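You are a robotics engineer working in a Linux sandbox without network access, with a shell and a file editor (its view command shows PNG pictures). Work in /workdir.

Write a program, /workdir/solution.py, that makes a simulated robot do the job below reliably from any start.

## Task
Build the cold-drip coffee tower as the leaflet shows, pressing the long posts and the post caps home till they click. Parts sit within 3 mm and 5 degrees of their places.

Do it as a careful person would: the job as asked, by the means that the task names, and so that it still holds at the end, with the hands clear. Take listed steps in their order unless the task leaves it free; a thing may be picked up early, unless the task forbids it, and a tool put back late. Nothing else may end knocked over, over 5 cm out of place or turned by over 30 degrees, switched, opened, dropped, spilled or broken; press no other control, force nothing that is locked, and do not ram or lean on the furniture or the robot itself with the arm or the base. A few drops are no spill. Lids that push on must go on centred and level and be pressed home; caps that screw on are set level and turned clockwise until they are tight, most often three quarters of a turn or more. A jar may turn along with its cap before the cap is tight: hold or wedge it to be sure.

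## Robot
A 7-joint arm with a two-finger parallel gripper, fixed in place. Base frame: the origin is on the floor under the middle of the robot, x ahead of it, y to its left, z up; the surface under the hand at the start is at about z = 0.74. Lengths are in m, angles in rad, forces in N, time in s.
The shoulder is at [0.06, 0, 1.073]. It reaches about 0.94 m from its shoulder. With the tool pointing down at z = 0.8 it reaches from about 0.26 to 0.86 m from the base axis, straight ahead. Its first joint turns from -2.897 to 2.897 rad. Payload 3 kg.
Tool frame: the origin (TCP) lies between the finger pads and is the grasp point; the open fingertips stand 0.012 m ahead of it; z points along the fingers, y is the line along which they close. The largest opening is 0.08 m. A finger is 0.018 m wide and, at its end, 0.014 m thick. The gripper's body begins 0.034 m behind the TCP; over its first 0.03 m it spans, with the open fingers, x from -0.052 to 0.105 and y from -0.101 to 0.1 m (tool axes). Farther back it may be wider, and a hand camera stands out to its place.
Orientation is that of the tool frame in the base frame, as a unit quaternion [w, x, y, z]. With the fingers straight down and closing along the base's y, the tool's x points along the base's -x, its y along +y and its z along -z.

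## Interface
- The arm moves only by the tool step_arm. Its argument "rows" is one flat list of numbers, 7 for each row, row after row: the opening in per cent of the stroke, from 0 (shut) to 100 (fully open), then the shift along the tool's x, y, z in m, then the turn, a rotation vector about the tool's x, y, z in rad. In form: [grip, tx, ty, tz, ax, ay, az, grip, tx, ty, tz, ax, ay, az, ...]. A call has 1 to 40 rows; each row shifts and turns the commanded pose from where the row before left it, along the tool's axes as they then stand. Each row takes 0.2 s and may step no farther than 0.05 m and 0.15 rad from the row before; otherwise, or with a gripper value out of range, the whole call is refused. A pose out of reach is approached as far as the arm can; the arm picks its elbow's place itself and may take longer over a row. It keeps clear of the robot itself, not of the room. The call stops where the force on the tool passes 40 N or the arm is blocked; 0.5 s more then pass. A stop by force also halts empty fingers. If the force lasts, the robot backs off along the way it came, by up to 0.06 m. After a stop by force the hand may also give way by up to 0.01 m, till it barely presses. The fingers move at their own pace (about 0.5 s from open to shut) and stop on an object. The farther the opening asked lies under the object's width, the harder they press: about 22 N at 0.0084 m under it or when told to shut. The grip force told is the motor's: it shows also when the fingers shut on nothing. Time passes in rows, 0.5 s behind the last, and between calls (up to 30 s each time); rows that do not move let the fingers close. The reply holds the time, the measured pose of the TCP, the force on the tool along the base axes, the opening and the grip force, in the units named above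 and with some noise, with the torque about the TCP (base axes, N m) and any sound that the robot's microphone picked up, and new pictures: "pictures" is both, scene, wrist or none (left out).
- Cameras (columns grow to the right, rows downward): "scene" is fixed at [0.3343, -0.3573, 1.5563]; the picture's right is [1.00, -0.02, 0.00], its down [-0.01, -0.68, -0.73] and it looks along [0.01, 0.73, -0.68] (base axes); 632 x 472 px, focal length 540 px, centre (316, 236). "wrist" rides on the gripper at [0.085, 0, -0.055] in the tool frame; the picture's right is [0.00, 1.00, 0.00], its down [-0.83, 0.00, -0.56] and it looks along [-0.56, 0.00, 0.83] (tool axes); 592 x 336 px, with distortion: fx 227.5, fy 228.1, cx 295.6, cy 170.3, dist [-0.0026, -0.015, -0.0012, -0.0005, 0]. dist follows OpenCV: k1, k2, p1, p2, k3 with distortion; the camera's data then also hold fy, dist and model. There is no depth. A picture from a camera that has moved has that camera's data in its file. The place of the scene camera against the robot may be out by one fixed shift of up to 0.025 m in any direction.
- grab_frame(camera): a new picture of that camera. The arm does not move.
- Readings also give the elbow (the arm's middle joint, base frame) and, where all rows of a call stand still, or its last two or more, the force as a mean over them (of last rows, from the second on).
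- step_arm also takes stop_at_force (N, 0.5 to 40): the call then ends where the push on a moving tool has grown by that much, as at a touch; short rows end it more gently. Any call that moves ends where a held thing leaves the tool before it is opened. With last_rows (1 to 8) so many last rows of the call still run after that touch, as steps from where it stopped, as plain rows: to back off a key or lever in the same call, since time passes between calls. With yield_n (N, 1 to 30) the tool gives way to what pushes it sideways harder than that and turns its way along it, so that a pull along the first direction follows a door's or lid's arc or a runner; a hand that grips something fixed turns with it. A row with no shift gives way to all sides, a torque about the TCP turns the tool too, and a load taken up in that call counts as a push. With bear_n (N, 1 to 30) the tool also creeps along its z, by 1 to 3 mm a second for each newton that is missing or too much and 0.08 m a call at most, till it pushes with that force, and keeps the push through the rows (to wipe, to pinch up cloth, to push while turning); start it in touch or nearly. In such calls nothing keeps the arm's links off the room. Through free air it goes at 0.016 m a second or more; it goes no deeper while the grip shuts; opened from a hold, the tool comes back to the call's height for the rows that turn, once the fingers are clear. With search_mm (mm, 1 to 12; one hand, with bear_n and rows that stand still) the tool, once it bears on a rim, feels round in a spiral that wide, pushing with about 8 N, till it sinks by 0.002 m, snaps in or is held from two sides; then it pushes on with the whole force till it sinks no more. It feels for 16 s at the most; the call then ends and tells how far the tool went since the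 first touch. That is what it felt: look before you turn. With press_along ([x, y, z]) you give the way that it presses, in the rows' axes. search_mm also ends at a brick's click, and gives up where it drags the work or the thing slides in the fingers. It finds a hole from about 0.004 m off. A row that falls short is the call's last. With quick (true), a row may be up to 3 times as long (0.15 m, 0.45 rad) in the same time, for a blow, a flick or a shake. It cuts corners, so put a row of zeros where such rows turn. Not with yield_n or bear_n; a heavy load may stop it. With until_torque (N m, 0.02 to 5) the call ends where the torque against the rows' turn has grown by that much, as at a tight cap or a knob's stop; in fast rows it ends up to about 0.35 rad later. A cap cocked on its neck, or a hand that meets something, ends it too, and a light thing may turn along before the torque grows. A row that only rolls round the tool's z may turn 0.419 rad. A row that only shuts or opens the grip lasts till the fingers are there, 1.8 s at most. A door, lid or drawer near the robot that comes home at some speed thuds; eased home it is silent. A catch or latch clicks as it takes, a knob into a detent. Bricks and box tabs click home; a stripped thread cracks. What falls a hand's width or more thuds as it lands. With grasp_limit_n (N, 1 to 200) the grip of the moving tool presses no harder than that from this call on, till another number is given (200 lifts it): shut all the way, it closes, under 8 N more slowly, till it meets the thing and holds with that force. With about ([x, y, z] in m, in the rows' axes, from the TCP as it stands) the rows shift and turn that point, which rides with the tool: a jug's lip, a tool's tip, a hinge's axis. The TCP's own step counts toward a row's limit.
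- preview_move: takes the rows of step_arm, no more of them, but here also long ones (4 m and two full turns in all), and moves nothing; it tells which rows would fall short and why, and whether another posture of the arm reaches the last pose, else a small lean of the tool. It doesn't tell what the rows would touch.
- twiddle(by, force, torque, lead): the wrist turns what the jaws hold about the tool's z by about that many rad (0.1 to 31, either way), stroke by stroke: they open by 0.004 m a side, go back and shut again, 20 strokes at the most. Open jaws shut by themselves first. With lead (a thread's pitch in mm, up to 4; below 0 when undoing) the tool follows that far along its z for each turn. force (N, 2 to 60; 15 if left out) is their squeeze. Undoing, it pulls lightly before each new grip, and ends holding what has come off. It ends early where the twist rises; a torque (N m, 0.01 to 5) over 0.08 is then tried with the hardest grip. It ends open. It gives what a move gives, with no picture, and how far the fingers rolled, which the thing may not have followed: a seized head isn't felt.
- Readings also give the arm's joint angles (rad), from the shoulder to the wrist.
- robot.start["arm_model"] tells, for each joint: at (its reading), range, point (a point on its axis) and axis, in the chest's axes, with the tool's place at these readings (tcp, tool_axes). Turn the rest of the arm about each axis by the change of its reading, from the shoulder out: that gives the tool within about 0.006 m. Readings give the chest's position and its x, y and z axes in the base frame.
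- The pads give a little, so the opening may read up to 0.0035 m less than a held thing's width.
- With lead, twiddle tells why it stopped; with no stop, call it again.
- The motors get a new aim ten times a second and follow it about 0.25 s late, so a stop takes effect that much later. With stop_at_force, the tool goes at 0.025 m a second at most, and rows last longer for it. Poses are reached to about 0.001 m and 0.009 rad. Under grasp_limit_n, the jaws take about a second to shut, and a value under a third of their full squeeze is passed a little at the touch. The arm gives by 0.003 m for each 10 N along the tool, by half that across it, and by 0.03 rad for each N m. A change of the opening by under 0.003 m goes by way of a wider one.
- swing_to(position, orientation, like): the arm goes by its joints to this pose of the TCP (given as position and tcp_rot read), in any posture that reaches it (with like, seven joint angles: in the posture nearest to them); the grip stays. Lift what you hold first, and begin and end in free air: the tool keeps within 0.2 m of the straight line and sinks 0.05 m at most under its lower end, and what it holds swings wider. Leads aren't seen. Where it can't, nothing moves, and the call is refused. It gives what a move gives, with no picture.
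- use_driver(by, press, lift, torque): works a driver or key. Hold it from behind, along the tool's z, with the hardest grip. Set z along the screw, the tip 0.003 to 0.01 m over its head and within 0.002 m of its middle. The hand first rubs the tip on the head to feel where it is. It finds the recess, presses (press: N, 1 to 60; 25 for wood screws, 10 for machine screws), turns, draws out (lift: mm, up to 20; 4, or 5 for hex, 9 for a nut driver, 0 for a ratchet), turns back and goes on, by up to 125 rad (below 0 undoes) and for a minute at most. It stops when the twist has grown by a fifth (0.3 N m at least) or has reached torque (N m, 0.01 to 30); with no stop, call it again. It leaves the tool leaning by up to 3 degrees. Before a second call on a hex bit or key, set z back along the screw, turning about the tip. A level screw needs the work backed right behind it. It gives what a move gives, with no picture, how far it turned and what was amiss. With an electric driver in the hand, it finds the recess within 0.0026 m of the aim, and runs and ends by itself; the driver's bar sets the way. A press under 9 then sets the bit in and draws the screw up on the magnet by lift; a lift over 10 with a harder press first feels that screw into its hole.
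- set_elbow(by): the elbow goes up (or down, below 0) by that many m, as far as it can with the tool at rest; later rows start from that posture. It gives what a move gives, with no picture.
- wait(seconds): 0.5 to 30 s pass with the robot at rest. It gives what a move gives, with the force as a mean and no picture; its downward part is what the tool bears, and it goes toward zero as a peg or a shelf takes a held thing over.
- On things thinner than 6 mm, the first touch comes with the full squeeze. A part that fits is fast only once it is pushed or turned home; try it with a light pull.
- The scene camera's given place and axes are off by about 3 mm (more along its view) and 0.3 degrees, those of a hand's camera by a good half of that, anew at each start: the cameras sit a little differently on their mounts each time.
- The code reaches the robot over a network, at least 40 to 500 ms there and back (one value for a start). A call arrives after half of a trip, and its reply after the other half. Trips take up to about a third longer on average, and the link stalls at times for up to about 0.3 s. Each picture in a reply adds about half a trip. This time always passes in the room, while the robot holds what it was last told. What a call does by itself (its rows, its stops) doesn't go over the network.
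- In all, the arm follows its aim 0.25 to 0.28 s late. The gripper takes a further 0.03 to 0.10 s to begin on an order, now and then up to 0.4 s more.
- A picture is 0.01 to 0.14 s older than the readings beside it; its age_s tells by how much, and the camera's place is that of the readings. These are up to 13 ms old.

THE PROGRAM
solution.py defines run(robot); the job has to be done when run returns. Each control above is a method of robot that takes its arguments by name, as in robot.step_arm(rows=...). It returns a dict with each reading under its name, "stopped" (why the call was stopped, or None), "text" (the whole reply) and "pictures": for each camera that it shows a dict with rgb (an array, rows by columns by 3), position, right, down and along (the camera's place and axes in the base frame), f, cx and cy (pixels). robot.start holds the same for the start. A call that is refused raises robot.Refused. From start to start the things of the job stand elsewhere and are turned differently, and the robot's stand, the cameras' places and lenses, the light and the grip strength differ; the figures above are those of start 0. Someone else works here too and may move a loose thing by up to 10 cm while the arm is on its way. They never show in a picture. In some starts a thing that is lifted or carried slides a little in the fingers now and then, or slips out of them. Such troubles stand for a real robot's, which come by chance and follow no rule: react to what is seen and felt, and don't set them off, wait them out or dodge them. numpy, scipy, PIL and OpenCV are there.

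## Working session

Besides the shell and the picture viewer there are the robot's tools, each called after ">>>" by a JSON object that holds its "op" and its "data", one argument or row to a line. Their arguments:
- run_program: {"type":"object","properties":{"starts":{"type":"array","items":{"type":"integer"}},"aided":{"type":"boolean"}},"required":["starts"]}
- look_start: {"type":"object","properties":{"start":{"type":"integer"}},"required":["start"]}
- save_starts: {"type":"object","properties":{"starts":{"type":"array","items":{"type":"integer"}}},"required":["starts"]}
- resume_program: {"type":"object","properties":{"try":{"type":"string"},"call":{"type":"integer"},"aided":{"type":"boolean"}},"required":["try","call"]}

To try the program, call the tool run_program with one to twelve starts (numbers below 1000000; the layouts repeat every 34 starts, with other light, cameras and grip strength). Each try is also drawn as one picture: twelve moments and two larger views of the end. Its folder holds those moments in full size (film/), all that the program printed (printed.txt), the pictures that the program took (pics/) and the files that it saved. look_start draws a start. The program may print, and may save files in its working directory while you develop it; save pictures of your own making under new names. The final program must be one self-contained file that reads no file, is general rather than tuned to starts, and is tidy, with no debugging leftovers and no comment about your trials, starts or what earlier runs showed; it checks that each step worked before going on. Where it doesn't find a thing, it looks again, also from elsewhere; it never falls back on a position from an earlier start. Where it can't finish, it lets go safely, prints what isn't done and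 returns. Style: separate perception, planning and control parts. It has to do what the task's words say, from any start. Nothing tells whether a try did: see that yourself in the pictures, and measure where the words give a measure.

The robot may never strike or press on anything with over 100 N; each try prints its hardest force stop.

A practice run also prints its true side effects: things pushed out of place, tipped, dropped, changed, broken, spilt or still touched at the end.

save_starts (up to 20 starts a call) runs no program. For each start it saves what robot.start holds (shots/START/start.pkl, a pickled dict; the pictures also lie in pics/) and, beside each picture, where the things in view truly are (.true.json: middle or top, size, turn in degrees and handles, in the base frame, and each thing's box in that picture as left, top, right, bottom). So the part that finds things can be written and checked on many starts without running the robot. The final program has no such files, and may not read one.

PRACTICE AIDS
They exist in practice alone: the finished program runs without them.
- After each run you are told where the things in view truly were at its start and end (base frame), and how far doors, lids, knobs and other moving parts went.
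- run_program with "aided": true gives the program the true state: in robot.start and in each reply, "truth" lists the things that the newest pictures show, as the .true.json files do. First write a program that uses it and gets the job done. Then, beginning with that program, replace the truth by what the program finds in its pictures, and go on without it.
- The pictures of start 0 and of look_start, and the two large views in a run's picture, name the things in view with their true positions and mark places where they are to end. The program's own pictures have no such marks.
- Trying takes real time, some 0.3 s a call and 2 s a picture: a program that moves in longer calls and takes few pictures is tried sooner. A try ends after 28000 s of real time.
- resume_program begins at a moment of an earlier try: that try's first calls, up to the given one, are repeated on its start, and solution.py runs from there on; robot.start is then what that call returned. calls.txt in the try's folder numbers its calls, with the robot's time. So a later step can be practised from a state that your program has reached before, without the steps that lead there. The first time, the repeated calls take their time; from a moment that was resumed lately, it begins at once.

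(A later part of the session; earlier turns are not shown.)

View /workdir/runs/033_start85/film.png

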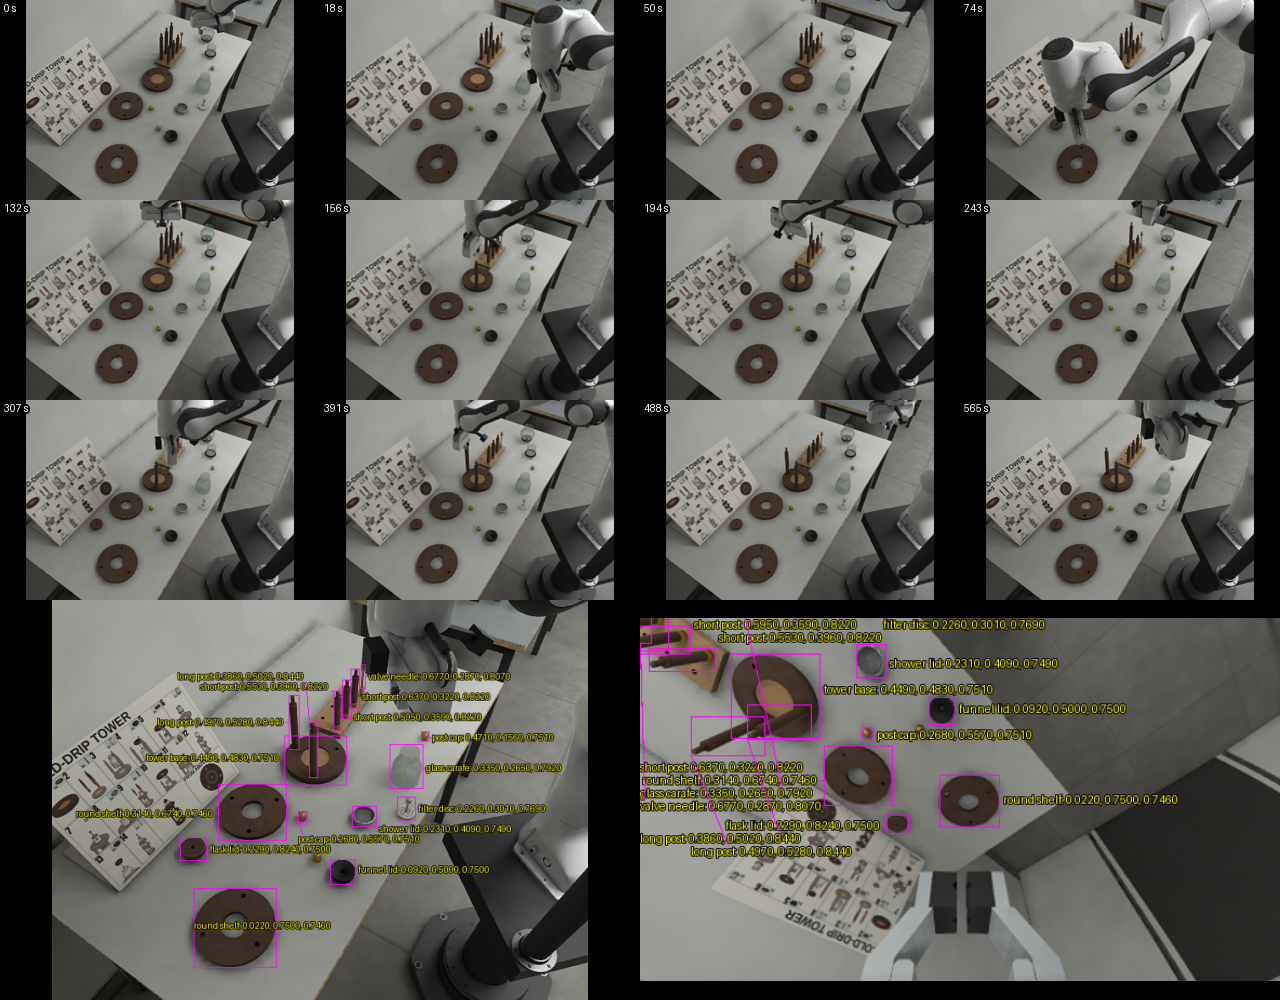

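```bash
cd /workdir/dev; sed -n 22,31p ../runs/033_start85/log.txt | cut -c1-700; sed -n 66,76p ../runs/033_start85/calls.txt | cut -c1-200
```

```text
TAKE long post call 63 t 166 at [647.5 386.3   5. ] lean 0 pitch 0->0 turn -45->3 hold 165 skew 0 cost 1.5 goal [496.3 528.4  12.5] lean 0
    v24 locate long post [-0.2  0.3 -0. ] sup 0.83 n 88
    settle 0.9/3 0.8/5
    v25 inhand firm [ 0.3 -0.2  0.  -1.8 -1.1  0. ] foot [-0.2 -0.7 -0. ] sup 0.90 n 81 w 9.4
    v25 inhand loose [-0.  -0.3  0.2 -1.3 -2.5  0. ] foot [-0.1 -0.7 -0.2] sup 0.90 n 79 w 9.4
    feel 0 mm 8.0 N free F [ 0.1 -0.1 -0.2] w 9.4 foot [646.5 386.6  36.2]
      HEARD  thud net 1 call 72 F [-1.4  1.9 -0.1] z 223.6
      STOP call 72 ['position: [0.5135, 0.4845, 0.9636]', 'contact_force: [-1.4, 1.9, -0.1]', 'grip_width: 0.0', 'gripper_force: 16.4', 'joint angles: [0.976, 0.457, -0.18, 1.726, 0.094, 0.96, 0.127]', "joints allow a turn about the tool's z of: [2.443, -4.014]", 'heard: thud', 'stopped in row 13: the held thing left the tool; the commanded pose is now the measured one']
  TROUBLE ('the part slipped out of the fingers',) call 72
    feel 0 mm 12.0 N free F [-1.4  1.9 -0.1] w 0.0 tip [513.6 484.5 211.6]
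66 172.4 s step_arm
67 173.5 s step_arm
68 175.8 s step_arm
69 176.8 s step_arm
70 177.9 s step_arm
71 180.0 s step_arm
72 183.5 s step_arm
73 184.3 s step_arm
74 187.4 s step_arm
75 188.3 s step_arm
76 193.6 s step_arm
```

```bash
cd /workdir; wc -l src/*.py; ls runs | tail -20; cat dev/mk.sh; cat dev/g.sh
```

```text
   119 src/a_geom.py
    85 src/b_shape.py
   188 src/c_kit.py
   188 src/d_view.py
   486 src/e_find.py
   547 src/f_plan.py
   142 src/g_arm.py
   469 src/h_job.py
  2224 total
030_start75
030_start76
031_start71
031_start72
031_start73
031_start74
031_start75
031_start76
032_start77
032_start78
032_start79
032_start80
032_start81
032_start82
033_start83
033_start84
033_start85
033_start86
033_start87
033_start88
#!/bin/bash
cd /workdir; cat src/*.py dev/debug.py $@ > solution.py; python -c "import solution" && echo built
#!/bin/bash
# g.sh RUN [from-line]: events without the routine takes
grep -n "TAKE\|TROUBLE\|FORCED\|ASTRAY\|ADD\|UNTWIST\|SHOVE\|SLIDE\|STOP\|END\|Error\|pop" /workdir/runs/$1/log.txt | awk -F: -v a=${2:-0} -v b=${3:-99999} '$1>=a && $1<=b' | sed 's/  */ /g; s/ call [0-9]* t / t/; s/ skew -\?0 / /; s/ lean 0 pitch -\?0->-\?0//; s/TROUBLE (.the /!! /; s/.,) call/ @/; s/ lean 0$//; s/views \[\([0-9]*\).*\] -> [a-z]* [a-z]*/v\1/' | cut -c1-170
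```

```bash
cd /workdir; cat src/f_plan.py
```

```text
# ============================================================== planning

SHOULDER = np.array([0.06, 0.0, 1.073])
UPPER_ARM, FOREARM, LONGEST_REACH = 0.3266, 0.3928, 0.712
WRIST_TURN = (-100 * DEG, 195 * DEG)
FINGERTIP, FINGER_HALF_WIDTH = 12 * MM, 9 * MM


def polar(radius, angle, z):
    return flat(SHOULDER) + radius * heading(angle) + z * UP


def azimuth(point):
    return float(np.arctan2(point[1] - SHOULDER[1], point[0] - SHOULDER[0]))


def outreach(point):
    return norm(flat(point - SHOULDER))


def attitude(tool):
    """The hand's yaw, counted from straight away from the shoulder, and its pitch."""
    yaw = np.arctan2(-tool.R[0, 1], tool.R[1, 1])
    middle = np.mean(WRIST_TURN)
    return middle + wrap(yaw - azimuth(tool.p) - middle), float(np.arcsin(tool.axis @ heading(yaw)))


@lru_cache(maxsize=256)
def arm_joints(tool):
    """Where the wrist and the elbow are, with the elbow up, and the wrist's hinge, which points to the arm's left."""
    behind = tool.p - 0.207 * tool.axis
    hinge = left = heading(azimuth(behind) + np.pi / 2)
    for _ in range(3):
        wrist = behind - 0.088 * unit(cross(tool.axis, hinge))
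        span, line = min(norm(wrist - SHOULDER), LONGEST_REACH), unit(wrist - SHOULDER)
        along = (UPPER_ARM ** 2 - FOREARM ** 2 + span ** 2) / (2 * span)
        elbow = SHOULDER + along * line + np.sqrt(max(UPPER_ARM ** 2 - along ** 2, 0)) * unit(UP - line * line[2])
        hinge = cross(unit(wrist - elbow), tool.axis)
        hinge = unit(hinge * np.sign(hinge @ left) + 0.1 * left)
    return wrist, elbow, hinge


def wrist_bend(tool):
    """The sine of the angle from the forearm down to the hand."""
    wrist, elbow, hinge = arm_joints(tool)
    return cross(unit(wrist - elbow), tool.axis) @ hinge


def straightness(tool):
    """Above zero where a slanted hand comes so nearly into line with the forearm that the wrist may flip over."""
    return max(0.45 - wrist_bend(tool), 0) * min(np.hypot(*tool.axis[:2]) / 0.35, 1)


def headroom(tool):
    """How far the arm can raise the tool from this pose; below zero if it has to be lower, or cannot be taken."""
    wrist = arm_joints(tool)[0]
    across, up = outreach(wrist), wrist[2] - SHOULDER[2]
    if wrist_bend(tool) < -0.25 or across < 0.13 or across > LONGEST_REACH:
        return -1.0
    half = np.sqrt(LONGEST_REACH ** 2 - across ** 2)
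    return half - up if up > -half else -1.0


def lattice(xs, ys, zs, radius=0):
    return np.array([(x, y, z, radius) for x in xs for y in ys for z in zs]) * MM


# The hand as balls (x, y, z, radius) in the tool's axes: body, black box, camera, bracket and last link.
HAND = np.vstack([lattice((-20, 0, 20), np.linspace(-101, 101, 19), (-34,)),
                  lattice((-24, 24), np.linspace(-101, 101, 9), (-65, -95)),
                  lattice((-52, -36), (-16, 0, 16), (-43, -78)),
                  lattice((72, 88, 105), (-12, 0, 12), (-47, -78)),
                  lattice((50,), (0,), (-85,), 12),
                  lattice((0,), (0,), (-140, -175, -210, -245), 52)])
# The wrist and the forearm as balls (toward the elbow, along the wrist's hinge, radius).
LIMB = np.array([(0, -5, 58), (0, 35, 58), (0, 78, 58), (60, 85, 52), (120, 75, 55), (180, 35, 68), (250, 0, 75)]) * MM


def fingers(opening):
    return np.vstack([lattice((-9, 9), side * (opening / MM / 2 + np.array(thickness)), (z,))
                      for side in (-1, 1) for z, thickness in ((12, (0, 14)), (-6, (17,)), (-22, (26,)))])


def carried(kind, grasp):
    """A held part as balls in the tool's axes. grasp is the part's pose in those axes."""
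    rim = np.array([0 * UP] + [kind.radius * heading(angle) for angle in np.arange(16) * np.pi / 8])
    points = np.vstack([rim, rim[::2] + kind.height * UP, np.linspace(0, kind.height, 6)[:, None] * UP])
    return np.c_[grasp(points), np.zeros(len(points))]


def placed(balls, tool):
    return np.hstack([tool(balls[:, :3]), balls[:, 3:]])


def robot_balls(tool):
    """The hand, the wrist and the forearm as balls in the room."""
    wrist, elbow, hinge = arm_joints(tool)
    limb = wrist + LIMB[:, :2] @ [unit(elbow - wrist), hinge]
    return np.vstack([placed(HAND, tool), np.c_[limb, LIMB[:, 2]]])


def columns_of(parts):
    """Parts as upright columns (x, y, top, radius) that enclose them."""
    columns = [np.zeros((0, 4))]
    for part in parts:
        corners = part.kind.corners
        if part.pose.lean < 2 * DEG:
            rings = [(r, z) for r, z in corners if np.sum((corners[:, 0] >= r) & (corners[:, 1] >= z)) == 1]
        else:
            rings = [*corners, *((corners[:, 0].max(), z) for z in np.arange(0.02, part.kind.height - 0.02, 0.012))]
        columns.append([(*(part.pose(UP * z) + r * np.sin(part.pose.lean) * UP), r) for r, z in rings])
    return np.vstack(columns)


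def obstacles(bench, without=None):
    """Everything on the table as columns."""
    columns = [columns_of([part for part in bench.parts if part is not without]), bench.clutter]
    if bench.rack:
        columns.append(np.c_[bench.rack(RACK_TOP[:, :3] * MM), RACK_TOP[:, 3] * MM])
    return np.vstack(columns)


def gaps(balls, columns):
    """For each ball and column: how far the ball's middle is beside the column, and how far above it."""
    return (cdist(balls[:, :2], columns[:, :2]) - columns[:, 3]).clip(0), balls[:, 2:3] - columns[:, 2]


def clearances(balls, columns):
    beside, above = gaps(balls, columns)
    return (np.sqrt(beside ** 2 + above.clip(0) ** 2) - balls[:, 3:]).min(0)


def rise_needed(balls, columns, margin):
    beside, above = gaps(balls, columns)
    bulge = (balls[:, 3:] + margin) ** 2 - beside ** 2
    return float(np.max(np.sqrt(bulge[bulge > 0]) - above[bulge > 0], initial=0))


SAG = 5 * MM   # more room under a load, which may slide down in the fingers
BULGES = sorted([*product((0, 0.05, -0.05, 0.1, -0.1), repeat=2), (0.2, 0.2)], key=norm)


def sweep(start, goal, early, late):
    """Poses from start to goal, level with the lower of the two, on a curve that bulges toward the robot early and late."""
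    (turn, pitch), (last_turn, last_pitch) = attitude(start), attitude(goal)
    chord = flat(goal.p - start.p)
    length = norm(chord) + norm([early, late])
    count = int(max(length / 0.025, abs(last_turn - turn) / 0.12, abs(last_pitch - pitch) / 0.1)) + 3
    inward = unit(np.cross(UP, chord))
    inward *= np.sign(inward @ (SHOULDER - start.p))
    poses = []
    for share in np.linspace(0, 1, count)[1:-1]:
        point = start.p + share * chord + (early + share * (late - early)) * np.sin(np.pi * share) * inward
        radius = max(outreach(point), min(0.32, outreach(start.p), outreach(goal.p)))
        poses.append(Pose(polar(radius, azimuth(point), min(start.p[2], goal.p[2])),
                          hand_down(azimuth(point) + turn + share * (last_turn - turn), pitch + share * (last_pitch - pitch))))
    return [start, *poses, goal]


def route(start, goal, columns, load, low):
    """Poses that lead from start to goal, round or over everything; None if the arm cannot go high enough.

    load is what hangs under the hand, as balls in the tool's axes. A low route climbs only where it has to, so that
    a part that slips does not fall far; any other stays at its greatest height all the way.
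    """
    for margin in (0.035, 0.02):
        options = []
        for bulge in BULGES:
            poses = sweep(start, goal, *bulge)
            needed = np.array([pose.p[2] + max(rise_needed(robot_balls(pose), columns, margin),
                                               rise_needed(placed(load, pose.shifted(-SAG * UP)), columns, 0.02 if low else margin))
                               for pose in poses])
            lowest = ndimage.maximum_filter1d(needed, 3)
            wanted = np.maximum(lowest, [pose.p[2] + 0.45 * straightness(pose) for pose in poses])
            ceiling = wanted + [headroom(at_height(pose, z)) for pose, z in zip(poses, wanted)]
            apart = np.abs(np.subtract.outer(range(len(poses)), range(len(poses))))
            heights = np.minimum((wanted - low * 0.03 * apart).max(1), ceiling)
            if np.all(heights >= lowest - 5 * MM):
                options.append((heights.max() + heights.mean() + 0.5 * norm(bulge), poses, heights))
                if not low or heights.max() < max(needed[0], needed[-1]) + 0.03:
                    break
        if options:
            _, poses, heights = min(options, key=lambda option: option[0])
            return [at_height(pose, z) for pose, z in zip(poses, heights)] + [goal]
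    return None


@dataclass
class Grip:
    """How the hand stands when it holds a part. With a skew, a lying part swivels by that angle as the fingers close."""
    yaw: float
    pitch: float
    hold: Hold
    skew: float = 0.0

    @property
    def depth(self):
        """How far the fingers reach under the tool's origin."""
        return FINGERTIP * np.cos(self.pitch) + FINGER_HALF_WIDTH * abs(np.sin(self.pitch))

    @property
    def width(self):
        return self.hold.width * MM

    @property
    def slant_cost(self):
        return (self.pitch / (20 * DEG)) ** 2 + abs(self.skew) / (3 * DEG)

    def opening(self, gap):
        """The opening that leaves this gap on either side of the part."""
        return self.width / np.cos(self.skew) + 2 * FINGERTIP * abs(np.tan(self.skew)) + 2 * gap

    def on(self, part):
        """The tool's pose for this grip on a part. The fingers stay clear of what it rests on."""
        R, axis = hand_down(self.yaw, self.pitch), part.pose.axis
        lift = self.hold.height * MM - FINGERTIP * R[:, 2] @ axis + FINGER_HALF_WIDTH * abs(R[:, 0] @ axis)
        point = part.pose(lift * UP) + self.hold.offset * MM * R[:, 1]
        floor = max(TABLE, part.lowest, point[2] - part.kind.radius / max(np.sin(part.pose.lean), 0.01))
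        return Pose(point + max(floor + 2 * MM + self.depth - point[2], 0) * UP, R)

    def grasp(self, part):
        """The pose that the part will have in the tool's axes."""
        return squared_up(part.kind, self.on(part).inverse() @ part.pose)


YAWS = np.arange(36) * 10 * DEG
PITCHES = np.array([0, 10, -10, 20, -20, 27, -27, 34, -34, 42, -42]) * DEG
SLANTS, STEEPEST = np.arange(-180, 180, 4) * DEG, 66 * DEG
SKEWS = np.array([12, -12, 24, -24, 36, -36, 48, -48]) * DEG
RELEASE_GAP, HOVER, LIFT = 4 * MM, 12 * MM, 30 * MM
UNDER_SHELF = TABLE + 0.16
EASY = 24   # the cost up to which a fallen part is set upright straight away


def jaw_gap(part):
    """The room between a part and each finger on the way down. Fallen parts tend to lie close to other things."""
    return 9 * MM if part.upright else 4.5 * MM


def grips_for(pose, slant, hold, skew=0.0):
    """The grips in which the fingers close level, and meet a part in this pose at that slant to its axis."""
    if np.sin(pose.lean) < np.sin(UPRIGHT):
        options = [] if skew else [(pose.yaw + YAWS, wrap(slant - np.pi * (pose.axis[2] < 0)))]
    else:
        toward = np.arctan2(pose.axis[1], pose.axis[0]) + skew
        options = [([toward], wrap(slant - pose.lean)), ([toward + np.pi], wrap(slant + pose.lean))]
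    return [Grip(yaw, pitch, hold, skew) for yaws, pitch in options if abs(pitch) < STEEPEST for yaw in yaws]


def grip_choices(part, level):
    """The slants, holds and skews worth trying on a part; level says that it is upright and is to stay so."""
    if level:
        return list(product(PITCHES, part.kind.holds, [0.0]))
    holds = part.kind.holds + part.kind.spare
    return [*product(SLANTS, holds, [0.0]), *product(SLANTS[::3], [hold for hold in holds if hold.width < 25], SKEWS)]


def can_slide(part, pose, others):
    """Whether a lying part can slide or swing to this pose without running into anything."""
    spine = np.array([(0, 0, z, part.kind.radius) for z in np.linspace(0, part.kind.height, 12)])
    before, *after = (clearances(placed(spine, between(part.pose, pose, share)), others) for share in (0, 0.5, 1))
    return np.all(np.min(after, 0) > np.minimum(before - 3 * MM, 0))


def way_out(part, tower):
    """The level shift, along its own length, that takes a fallen part out from under the tower's shelves."""
    if part.upright or not any(other.kind is SHELF and other.pose.p[2] > part.middle[2] for other in tower):
        return 0 * UP
    spine = flat(part.pose(np.linspace(0, part.kind.height, 12)[:, None] * UP) - tower[0].pose.p)
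    outward = unit(flat(part.pose.axis))
    outward *= np.sign(outward @ spine.mean(0))
    if np.linalg.norm(spine, axis=1).min() > SHELF.radius + part.kind.radius + 2 * MM:
        return 0 * UP
    return next((length * outward for length in np.arange(0, 0.3, 0.005)
                 if np.linalg.norm(spine + length * outward, axis=1).min() > SHELF.radius + part.kind.radius + 0.012), 0 * UP)


def grip_cost(part, grip, others, gap, rise, shunned=()):
    """How awkward and how tight a grip on a part is; infinite if it cannot be had.

    The hand has to be able to rise that far from it, and then far enough to take the part over its neighbours.
    shunned are poses of the tool at which something went wrong before.
    """
    tool = grip.on(part)
    turn = attitude(tool)[0]
    if not WRIST_TURN[0] <= turn <= WRIST_TURN[1] or headroom(tool) < rise:
        return np.inf
    body, tips = robot_balls(tool), placed(fingers(grip.opening(gap)), tool.shifted(5 * MM * UP))
    beside_part = placed(body, part.pose.inverse())
    beside_part[:, 2] = np.where(beside_part[:, 2] < 0, part.kind.height - beside_part[:, 2], beside_part[:, 2])
    play = 10 * MM * min(abs(grip.pitch), 0.4)
    clear = np.concatenate([np.minimum(clearances(body, others) - play, clearances(tips, others)),
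                            clearances(beside_part, columns_of([Part(part.kind, Pose())])) - play,
                            [(body[:, 2] - body[:, 3]).min() - TABLE - play]])
    if clear.min() < 2 * MM or grip.skew and not can_slide(part, tool @ grip.grasp(part), others):
        return np.inf
    if headroom(tool) < rise_needed(np.vstack([body, placed(carried(part.kind, grip.grasp(part)), tool)]), others, 0.02):
        return np.inf
    tight = 8 * np.sort(np.exp(-clear / (7 * MM)))[-5:].sum()
    stretched = np.exp((norm(arm_joints(tool)[0] - SHOULDER) - LONGEST_REACH) / 0.01)
    tried = sum(6 * np.exp(-(norm(pose.p - tool.p) / 0.06) ** 2 - (norm(pose.R - tool.R) / 0.6) ** 2) for pose in shunned)
    lever = 25 * norm(flat(tool.p - part.middle)) * (not part.upright)
    return tight + stretched + tried + lever + (turn / np.pi) ** 2 + 40 * straightness(tool) + grip.slant_cost


@dataclass
class Transfer:
    """A part, where it is to go, the grips at both ends, and the tool's way between them."""
    part: Part
    goal: Pose
    take: Grip
    put: Grip
    cost: float
    path: list


def close_to(columns, point):
    return columns[np.hypot(*(columns[:, :2] - point[:2]).T) < 0.45]


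def can_take(part, bench):
    near = close_to(obstacles(bench, part), part.middle)
    return any(np.isfinite(grip_cost(part, grip, near, jaw_gap(part), 0.04))
               for choice in grip_choices(part, part.upright) for grip in grips_for(part.pose, *choice))


def transfers(part, goal, bench):
    """The ways to move a part to a goal, the best first: one for each hold and each slant of the fingers to the part."""
    kind, columns, arrived = part.kind, obstacles(bench, part), Part(part.kind, goal)
    here, there = close_to(columns, part.middle), close_to(columns, goal.p)
    level, out = part.upright and arrived.upright, way_out(part, bench.tower)
    freed = Part(kind, part.pose.shifted(out + LIFT * UP))
    pairs = [(grips_for(part.pose, slant, hold, skew), grips_for(goal, slant, hold)) for slant, hold, skew in grip_choices(part, level)]
    choices = [(sum(min(grip.slant_cost for grip in grips) for grips in pair), *pair) for pair in pairs if all(pair)]
    found = []
    for least, takes, puts in [*sorted(choices, key=lambda choice: choice[0]), (np.inf, [], [])]:
        while found and found[0][0] < least + 1:
            cost, take, put = found.pop(0)
            path = route(take.on(part).shifted(out), put.on(arrived), columns, carried(kind, take.grasp(part)), low=True)
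            if path:
                yield Transfer(part, goal, take, put, cost, [take.on(part), take.on(part).shifted(out), *path])
        costs = [grip_cost(part, grip, here, jaw_gap(part), 0.04, bench.shunned)
                 if not out.any() or np.isfinite(grip_cost(freed, grip, here, 0, 0)) else np.inf for grip in takes]
        if np.isfinite(costs).any():
            rise = kind.entry * MM + HOVER
            costs = np.add.outer(costs, [grip_cost(arrived, grip, there, RELEASE_GAP, rise, bench.shunned) for grip in puts])
            if kind is SHELF and level:
                costs[np.subtract.outer(range(len(takes)), range(len(puts))) % (len(YAWS) // 3) > 0] = np.inf
            i, j = np.unravel_index(np.argmin(costs), costs.shape)
            if np.isfinite(costs[i, j]):
                found = sorted([*found, (costs[i, j], takes[i], puts[j])], key=lambda option: option[0])


def ways_to_fit(step, bench):
    """The ways to do a step. A fallen part goes first, then those near the tower, which hinders more as it grows."""
    parts = [part for part in bench.loose if part.kind is step.kind and (part.upright or step.kind is not SHELF)]
    for part in sorted(parts, key=lambda part: (part.upright, norm(part.pose.p - bench.tower[0].pose.p))):
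        for seat in sorted(seats(step, bench.tower), key=lambda pose: -norm(pose.p - part.pose.p)):
            yield from transfers(part, seat.shifted(step.drop * MM * UP), bench)


def imagined(bench, gone=(), come=()):
    """The bench as it would be without some of its loose parts, and with others."""
    other = copy(bench)
    other.loose = [part for part in bench.loose if part not in gone] + list(come)
    return other


def stranded(bench):
    """The parts that the hand could not bring to the tower from where they are when their turn comes."""
    future, found = bench, []
    for step in steps_left(bench.tower):
        way = next(ways_to_fit(step, future), None)
        part = way.part if way else next((part for part in future.loose if part.kind is step.kind), None)
        if part and not way:
            found.append(part)
        future = imagined(future, gone=[part])
        future.tower = future.tower + [Part(step.kind, seats(step, future.tower)[0])]
    return found


def in_the_way(part, bench):
    """The fewest of its neighbours that have to go before the hand can get at a part."""
    others = sorted((other for other in bench.loose if other is not part and other.kind.stands),
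                    key=lambda other: norm(flat(other.middle - part.middle)) - other.kind.radius)[:4]
    groups = (group for count in range(4) for group in combinations(others, count))
    return next((group for group in groups if can_take(part, imagined(bench, gone=group))), ())


def free_poses(part, shapes, bench, most):
    """Clear places within easy reach for a part in one of these poses about the origin, the best first."""
    columns, spots, table = obstacles(bench, part), bench.spots[:, :3], KDTree(bench.spots[:, :2])
    shy = [bench.tower[0], *(other for other in bench.loose if not other.upright and other is not part)]
    ease = np.min([np.hypot(*(spots - other.middle).T[:2]) for other in shy], 0).clip(0, 0.28)
    ease -= 0.4 * np.abs(np.hypot(*(spots - SHOULDER).T[:2]) - 0.54)
    options = []
    for shape in shapes:
        room = np.full(len(spots), 0.06)
        for x, y, _, radius in columns_of([Part(part.kind, shape)]):
            off, nearest = table.query(spots[:, :2] + [x, y])
            room = np.minimum(room, gaps(np.c_[spots + [x, y, 0], room], columns)[0].min(1) - radius)
            room = np.minimum(room, bench.spots[nearest, 3] - off - radius - 0.015)
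        options += [(2 * free + easy, shape.shifted(spot)) for spot, free, easy in zip(spots, room, ease) if free > 0.012]
    best = [part.pose]
    for _, pose in sorted(options, key=lambda option: -option[0]):
        if len(best) <= most and all(norm(pose.p - other.p) + 0.08 * norm(pose.axis - other.axis) > 0.05 for other in best):
            best.append(pose)
    return best[1:]


def ways_to_stand(part, bench):
    """The ways to stand a part in a clear place."""
    if part.kind.stands and can_take(part, bench):
        for pose in free_poses(part, [standing((0, 0, 0), part.pose.yaw)], bench, 8):
            yield from transfers(part, pose, bench)


def onward_cost(part, bench):
    """How awkward it is to set a fallen part upright: on the table, or else in its seat if that is ready."""
    step = next(step for step in steps_left(bench.tower) if step.kind is part.kind)
    ready = any(other.kind is step.guide for other in bench.tower)
    way = next(chain(ways_to_stand(part, bench), transfers(part, seats(step, bench.tower)[0], bench) if ready else ()), None)
    return way.cost if way else np.inf


def ways_to_lay(part, bench):
    """The ways to lay a fallen part in a clear place from which it is easier to set upright."""
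    kind = part.kind
    if part.upright or kind is SHELF or not can_take(part, bench):
        return
    shapes = [pointing(kind.radius * UP - kind.height / 2 * heading(yaw), heading(yaw)) for yaw in YAWS[::3]]
    awkward = []
    for pose in free_poses(part, shapes, bench, 30):
        laid = Part(kind, pose)
        way = next(transfers(part, pose, bench), None)
        cost = onward_cost(laid, imagined(bench, gone=[part], come=[laid])) if way else np.inf
        if cost < EASY:
            yield way
        elif way:
            awkward.append((cost, way))
    yield from (way for _, way in sorted(awkward, key=lambda option: option[0]))


def clear_sideways(tool, lower, whole):
    """Whether the hand can get to this pose from the side with shut fingers. lower leaves out the shelves and their load."""
    body = robot_balls(tool)
    high = body[body[:, 2] + body[:, 3] > UNDER_SHELF]
    return (headroom(tool) > 0 and clearances(placed(fingers(0), tool), lower).min() > 1 * MM
            and min(clearances(body, lower).min(), clearances(high, whole).min()) > 6 * MM)


def shoves(part, bench):
    """The ways to push a lying rod lengthwise with the shut fingers so that it can be taken.

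    Each is three poses of the tool: where it comes down, behind the rod, and at the end of the push.
    """
    kind, table = part.kind, KDTree(bench.spots[:, :2])
    if np.sin(part.pose.lean) < 0.9 or kind.height < 4 * kind.radius:
        return
    stump = copy(bench)
    stump.tower = [other for other in bench.tower if other.pose.p[2] < UNDER_SHELF]
    lower, whole, with_part = obstacles(stump, part), obstacles(bench, part), obstacles(bench)
    grips = [Grip(yaw, pitch, Hold(2, 0)) for pitch in np.arange(-42, 43, 7) * DEG for yaw in YAWS]
    for length, side in product(np.arange(20, 140, 15) * MM, (1, -1)):
        ahead = side * unit(flat(part.pose.axis))
        moved = Part(kind, part.pose.shifted(length * ahead))
        off, nearest = table.query((moved.middle + 0.03 * ahead)[:2])
        if (bench.spots[nearest, 3] - off < 0.03 or not can_slide(part, moved.pose, lower)
                or not can_take(moved, imagined(bench, gone=[part], come=[moved]))):
            continue
        behind = flat(part.middle) + TABLE * UP - (kind.height / 2 + 0.03) * ahead
        outward = cross(UP, ahead) * np.sign(cross(UP, ahead) @ (behind - bench.tower[0].pose.p))
        for out in (0.005, 0.03, 0.06):
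            spot = Part(CAP, standing(behind + out * outward))
            costs = [grip_cost(spot, grip, with_part, 0, 0.04, bench.shunned) for grip in grips]
            for index in np.argsort(costs)[:np.isfinite(costs).sum()]:
                down = grips[index].on(spot)
                start = down.shifted((0.005 - out) * outward)
                end = start.shifted((length + 0.018) * ahead)
                if all(clear_sideways(between(start, pose, share), lower, whole)
                       for pose in (end, down) for share in np.linspace(1, 0, 10)):
                    yield down, start, end
                    break


def pressing_pose(part, bench):
    """A pose in which the shut fingertips rest on top of a part, or None."""
    grips = [Grip(yaw, pitch, Hold(part.kind.height / MM, 0)) for pitch in PITCHES for yaw in YAWS[::2]]
    columns = obstacles(bench, part)
    costs = [grip_cost(part, grip, columns, 0.0, 0.01, bench.shunned) for grip in grips]
    tool = grips[np.argmin(costs)].on(part)
    return tool.shifted(-FINGERTIP * flat(tool.axis)) if np.isfinite(min(costs)) else None


def pillar_tops(tower):
    """The topmost part over each of the base's sockets, the one added last first."""
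    pillars = [[part for part in tower[1:] if norm(flat(part.pose.p - socket)) < 0.02] for socket in tower[0].pose(SOCKETS * MM)]
    return sorted((pillar[-1] for pillar in pillars if pillar), key=tower.index, reverse=True)


def backdrop_shift(way, hover, tower):
    """Where to hold a part, from over its seat, so that both stand out in a picture."""
    if way.part.kind is LONG_POST and way.part.upright:
        return flat(tower[0].pose.p - way.goal.p)
    return -2 * way.put.hold.offset * MM * hover.R[:, 1]


def next_probe(misses):
    """Where an opening most likely is (along, across), given the offsets at which a part caught on its rim."""
    grid = np.dstack(np.meshgrid(*[np.arange(-16, 17) * 0.5 * MM] * 2))
    chance = np.exp(-0.5 * ((grid / [3 * MM, 2 * MM]) ** 2).sum(2))
    for miss in misses:
        chance *= 1 - 0.9 * np.exp(-(np.linalg.norm(grid - miss, axis=2) / (1.3 * MM)) ** 4)
    return grid.reshape(-1, 2)[np.argmax(ndimage.gaussian_filter(chance, 1.5))]


def within_reach(pose):
    """The pose, or one nearer to the robot if the arm cannot stretch that far."""
    while headroom(pose) < 0 and outreach(pose.p) > 0.5:
        pose = pose.shifted(-0.01 * heading(azimuth(pose.p)))
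    return pose


def resting_pose(angle):
    """A pose high over everything on the table."""
    return Pose(polar(0.45, angle, TABLE + 0.52), hand_down(angle))


def survey_poses(base, turned=0.0):
    """Rows of places from which the hand camera sees the whole table round the base, the outer row last."""
    rows = [(0.33, -10, (-36, 0, 36)), (np.clip(outreach(base) - 0.1, 0.42, 0.55), 0, (45, 15, -15, -45)),
            (min(outreach(base) + 0.08, 0.72), 0, (-44, -22, 0, 22, 44))]
    return [[Pose(polar(radius, azimuth(base) + turn * DEG, TABLE + 0.32),
                  hand_down(azimuth(base) + turn * DEG + turned, pitch * DEG))
             for turn in turns] for radius, pitch, turns in rows]


def poses_round(point, height):
    """Three poses from which the hand camera sees a point, each from another side."""
    poses = []
    for turn in (20, -95, 135):
        yaw = azimuth(point) + turn * DEG
        spot = point - 0.03 * heading(yaw)
        poses.append(Pose(polar(max(outreach(spot), 0.3), azimuth(spot), TABLE + height), hand_down(azimuth(spot) + turn * DEG)))
    return poses
```

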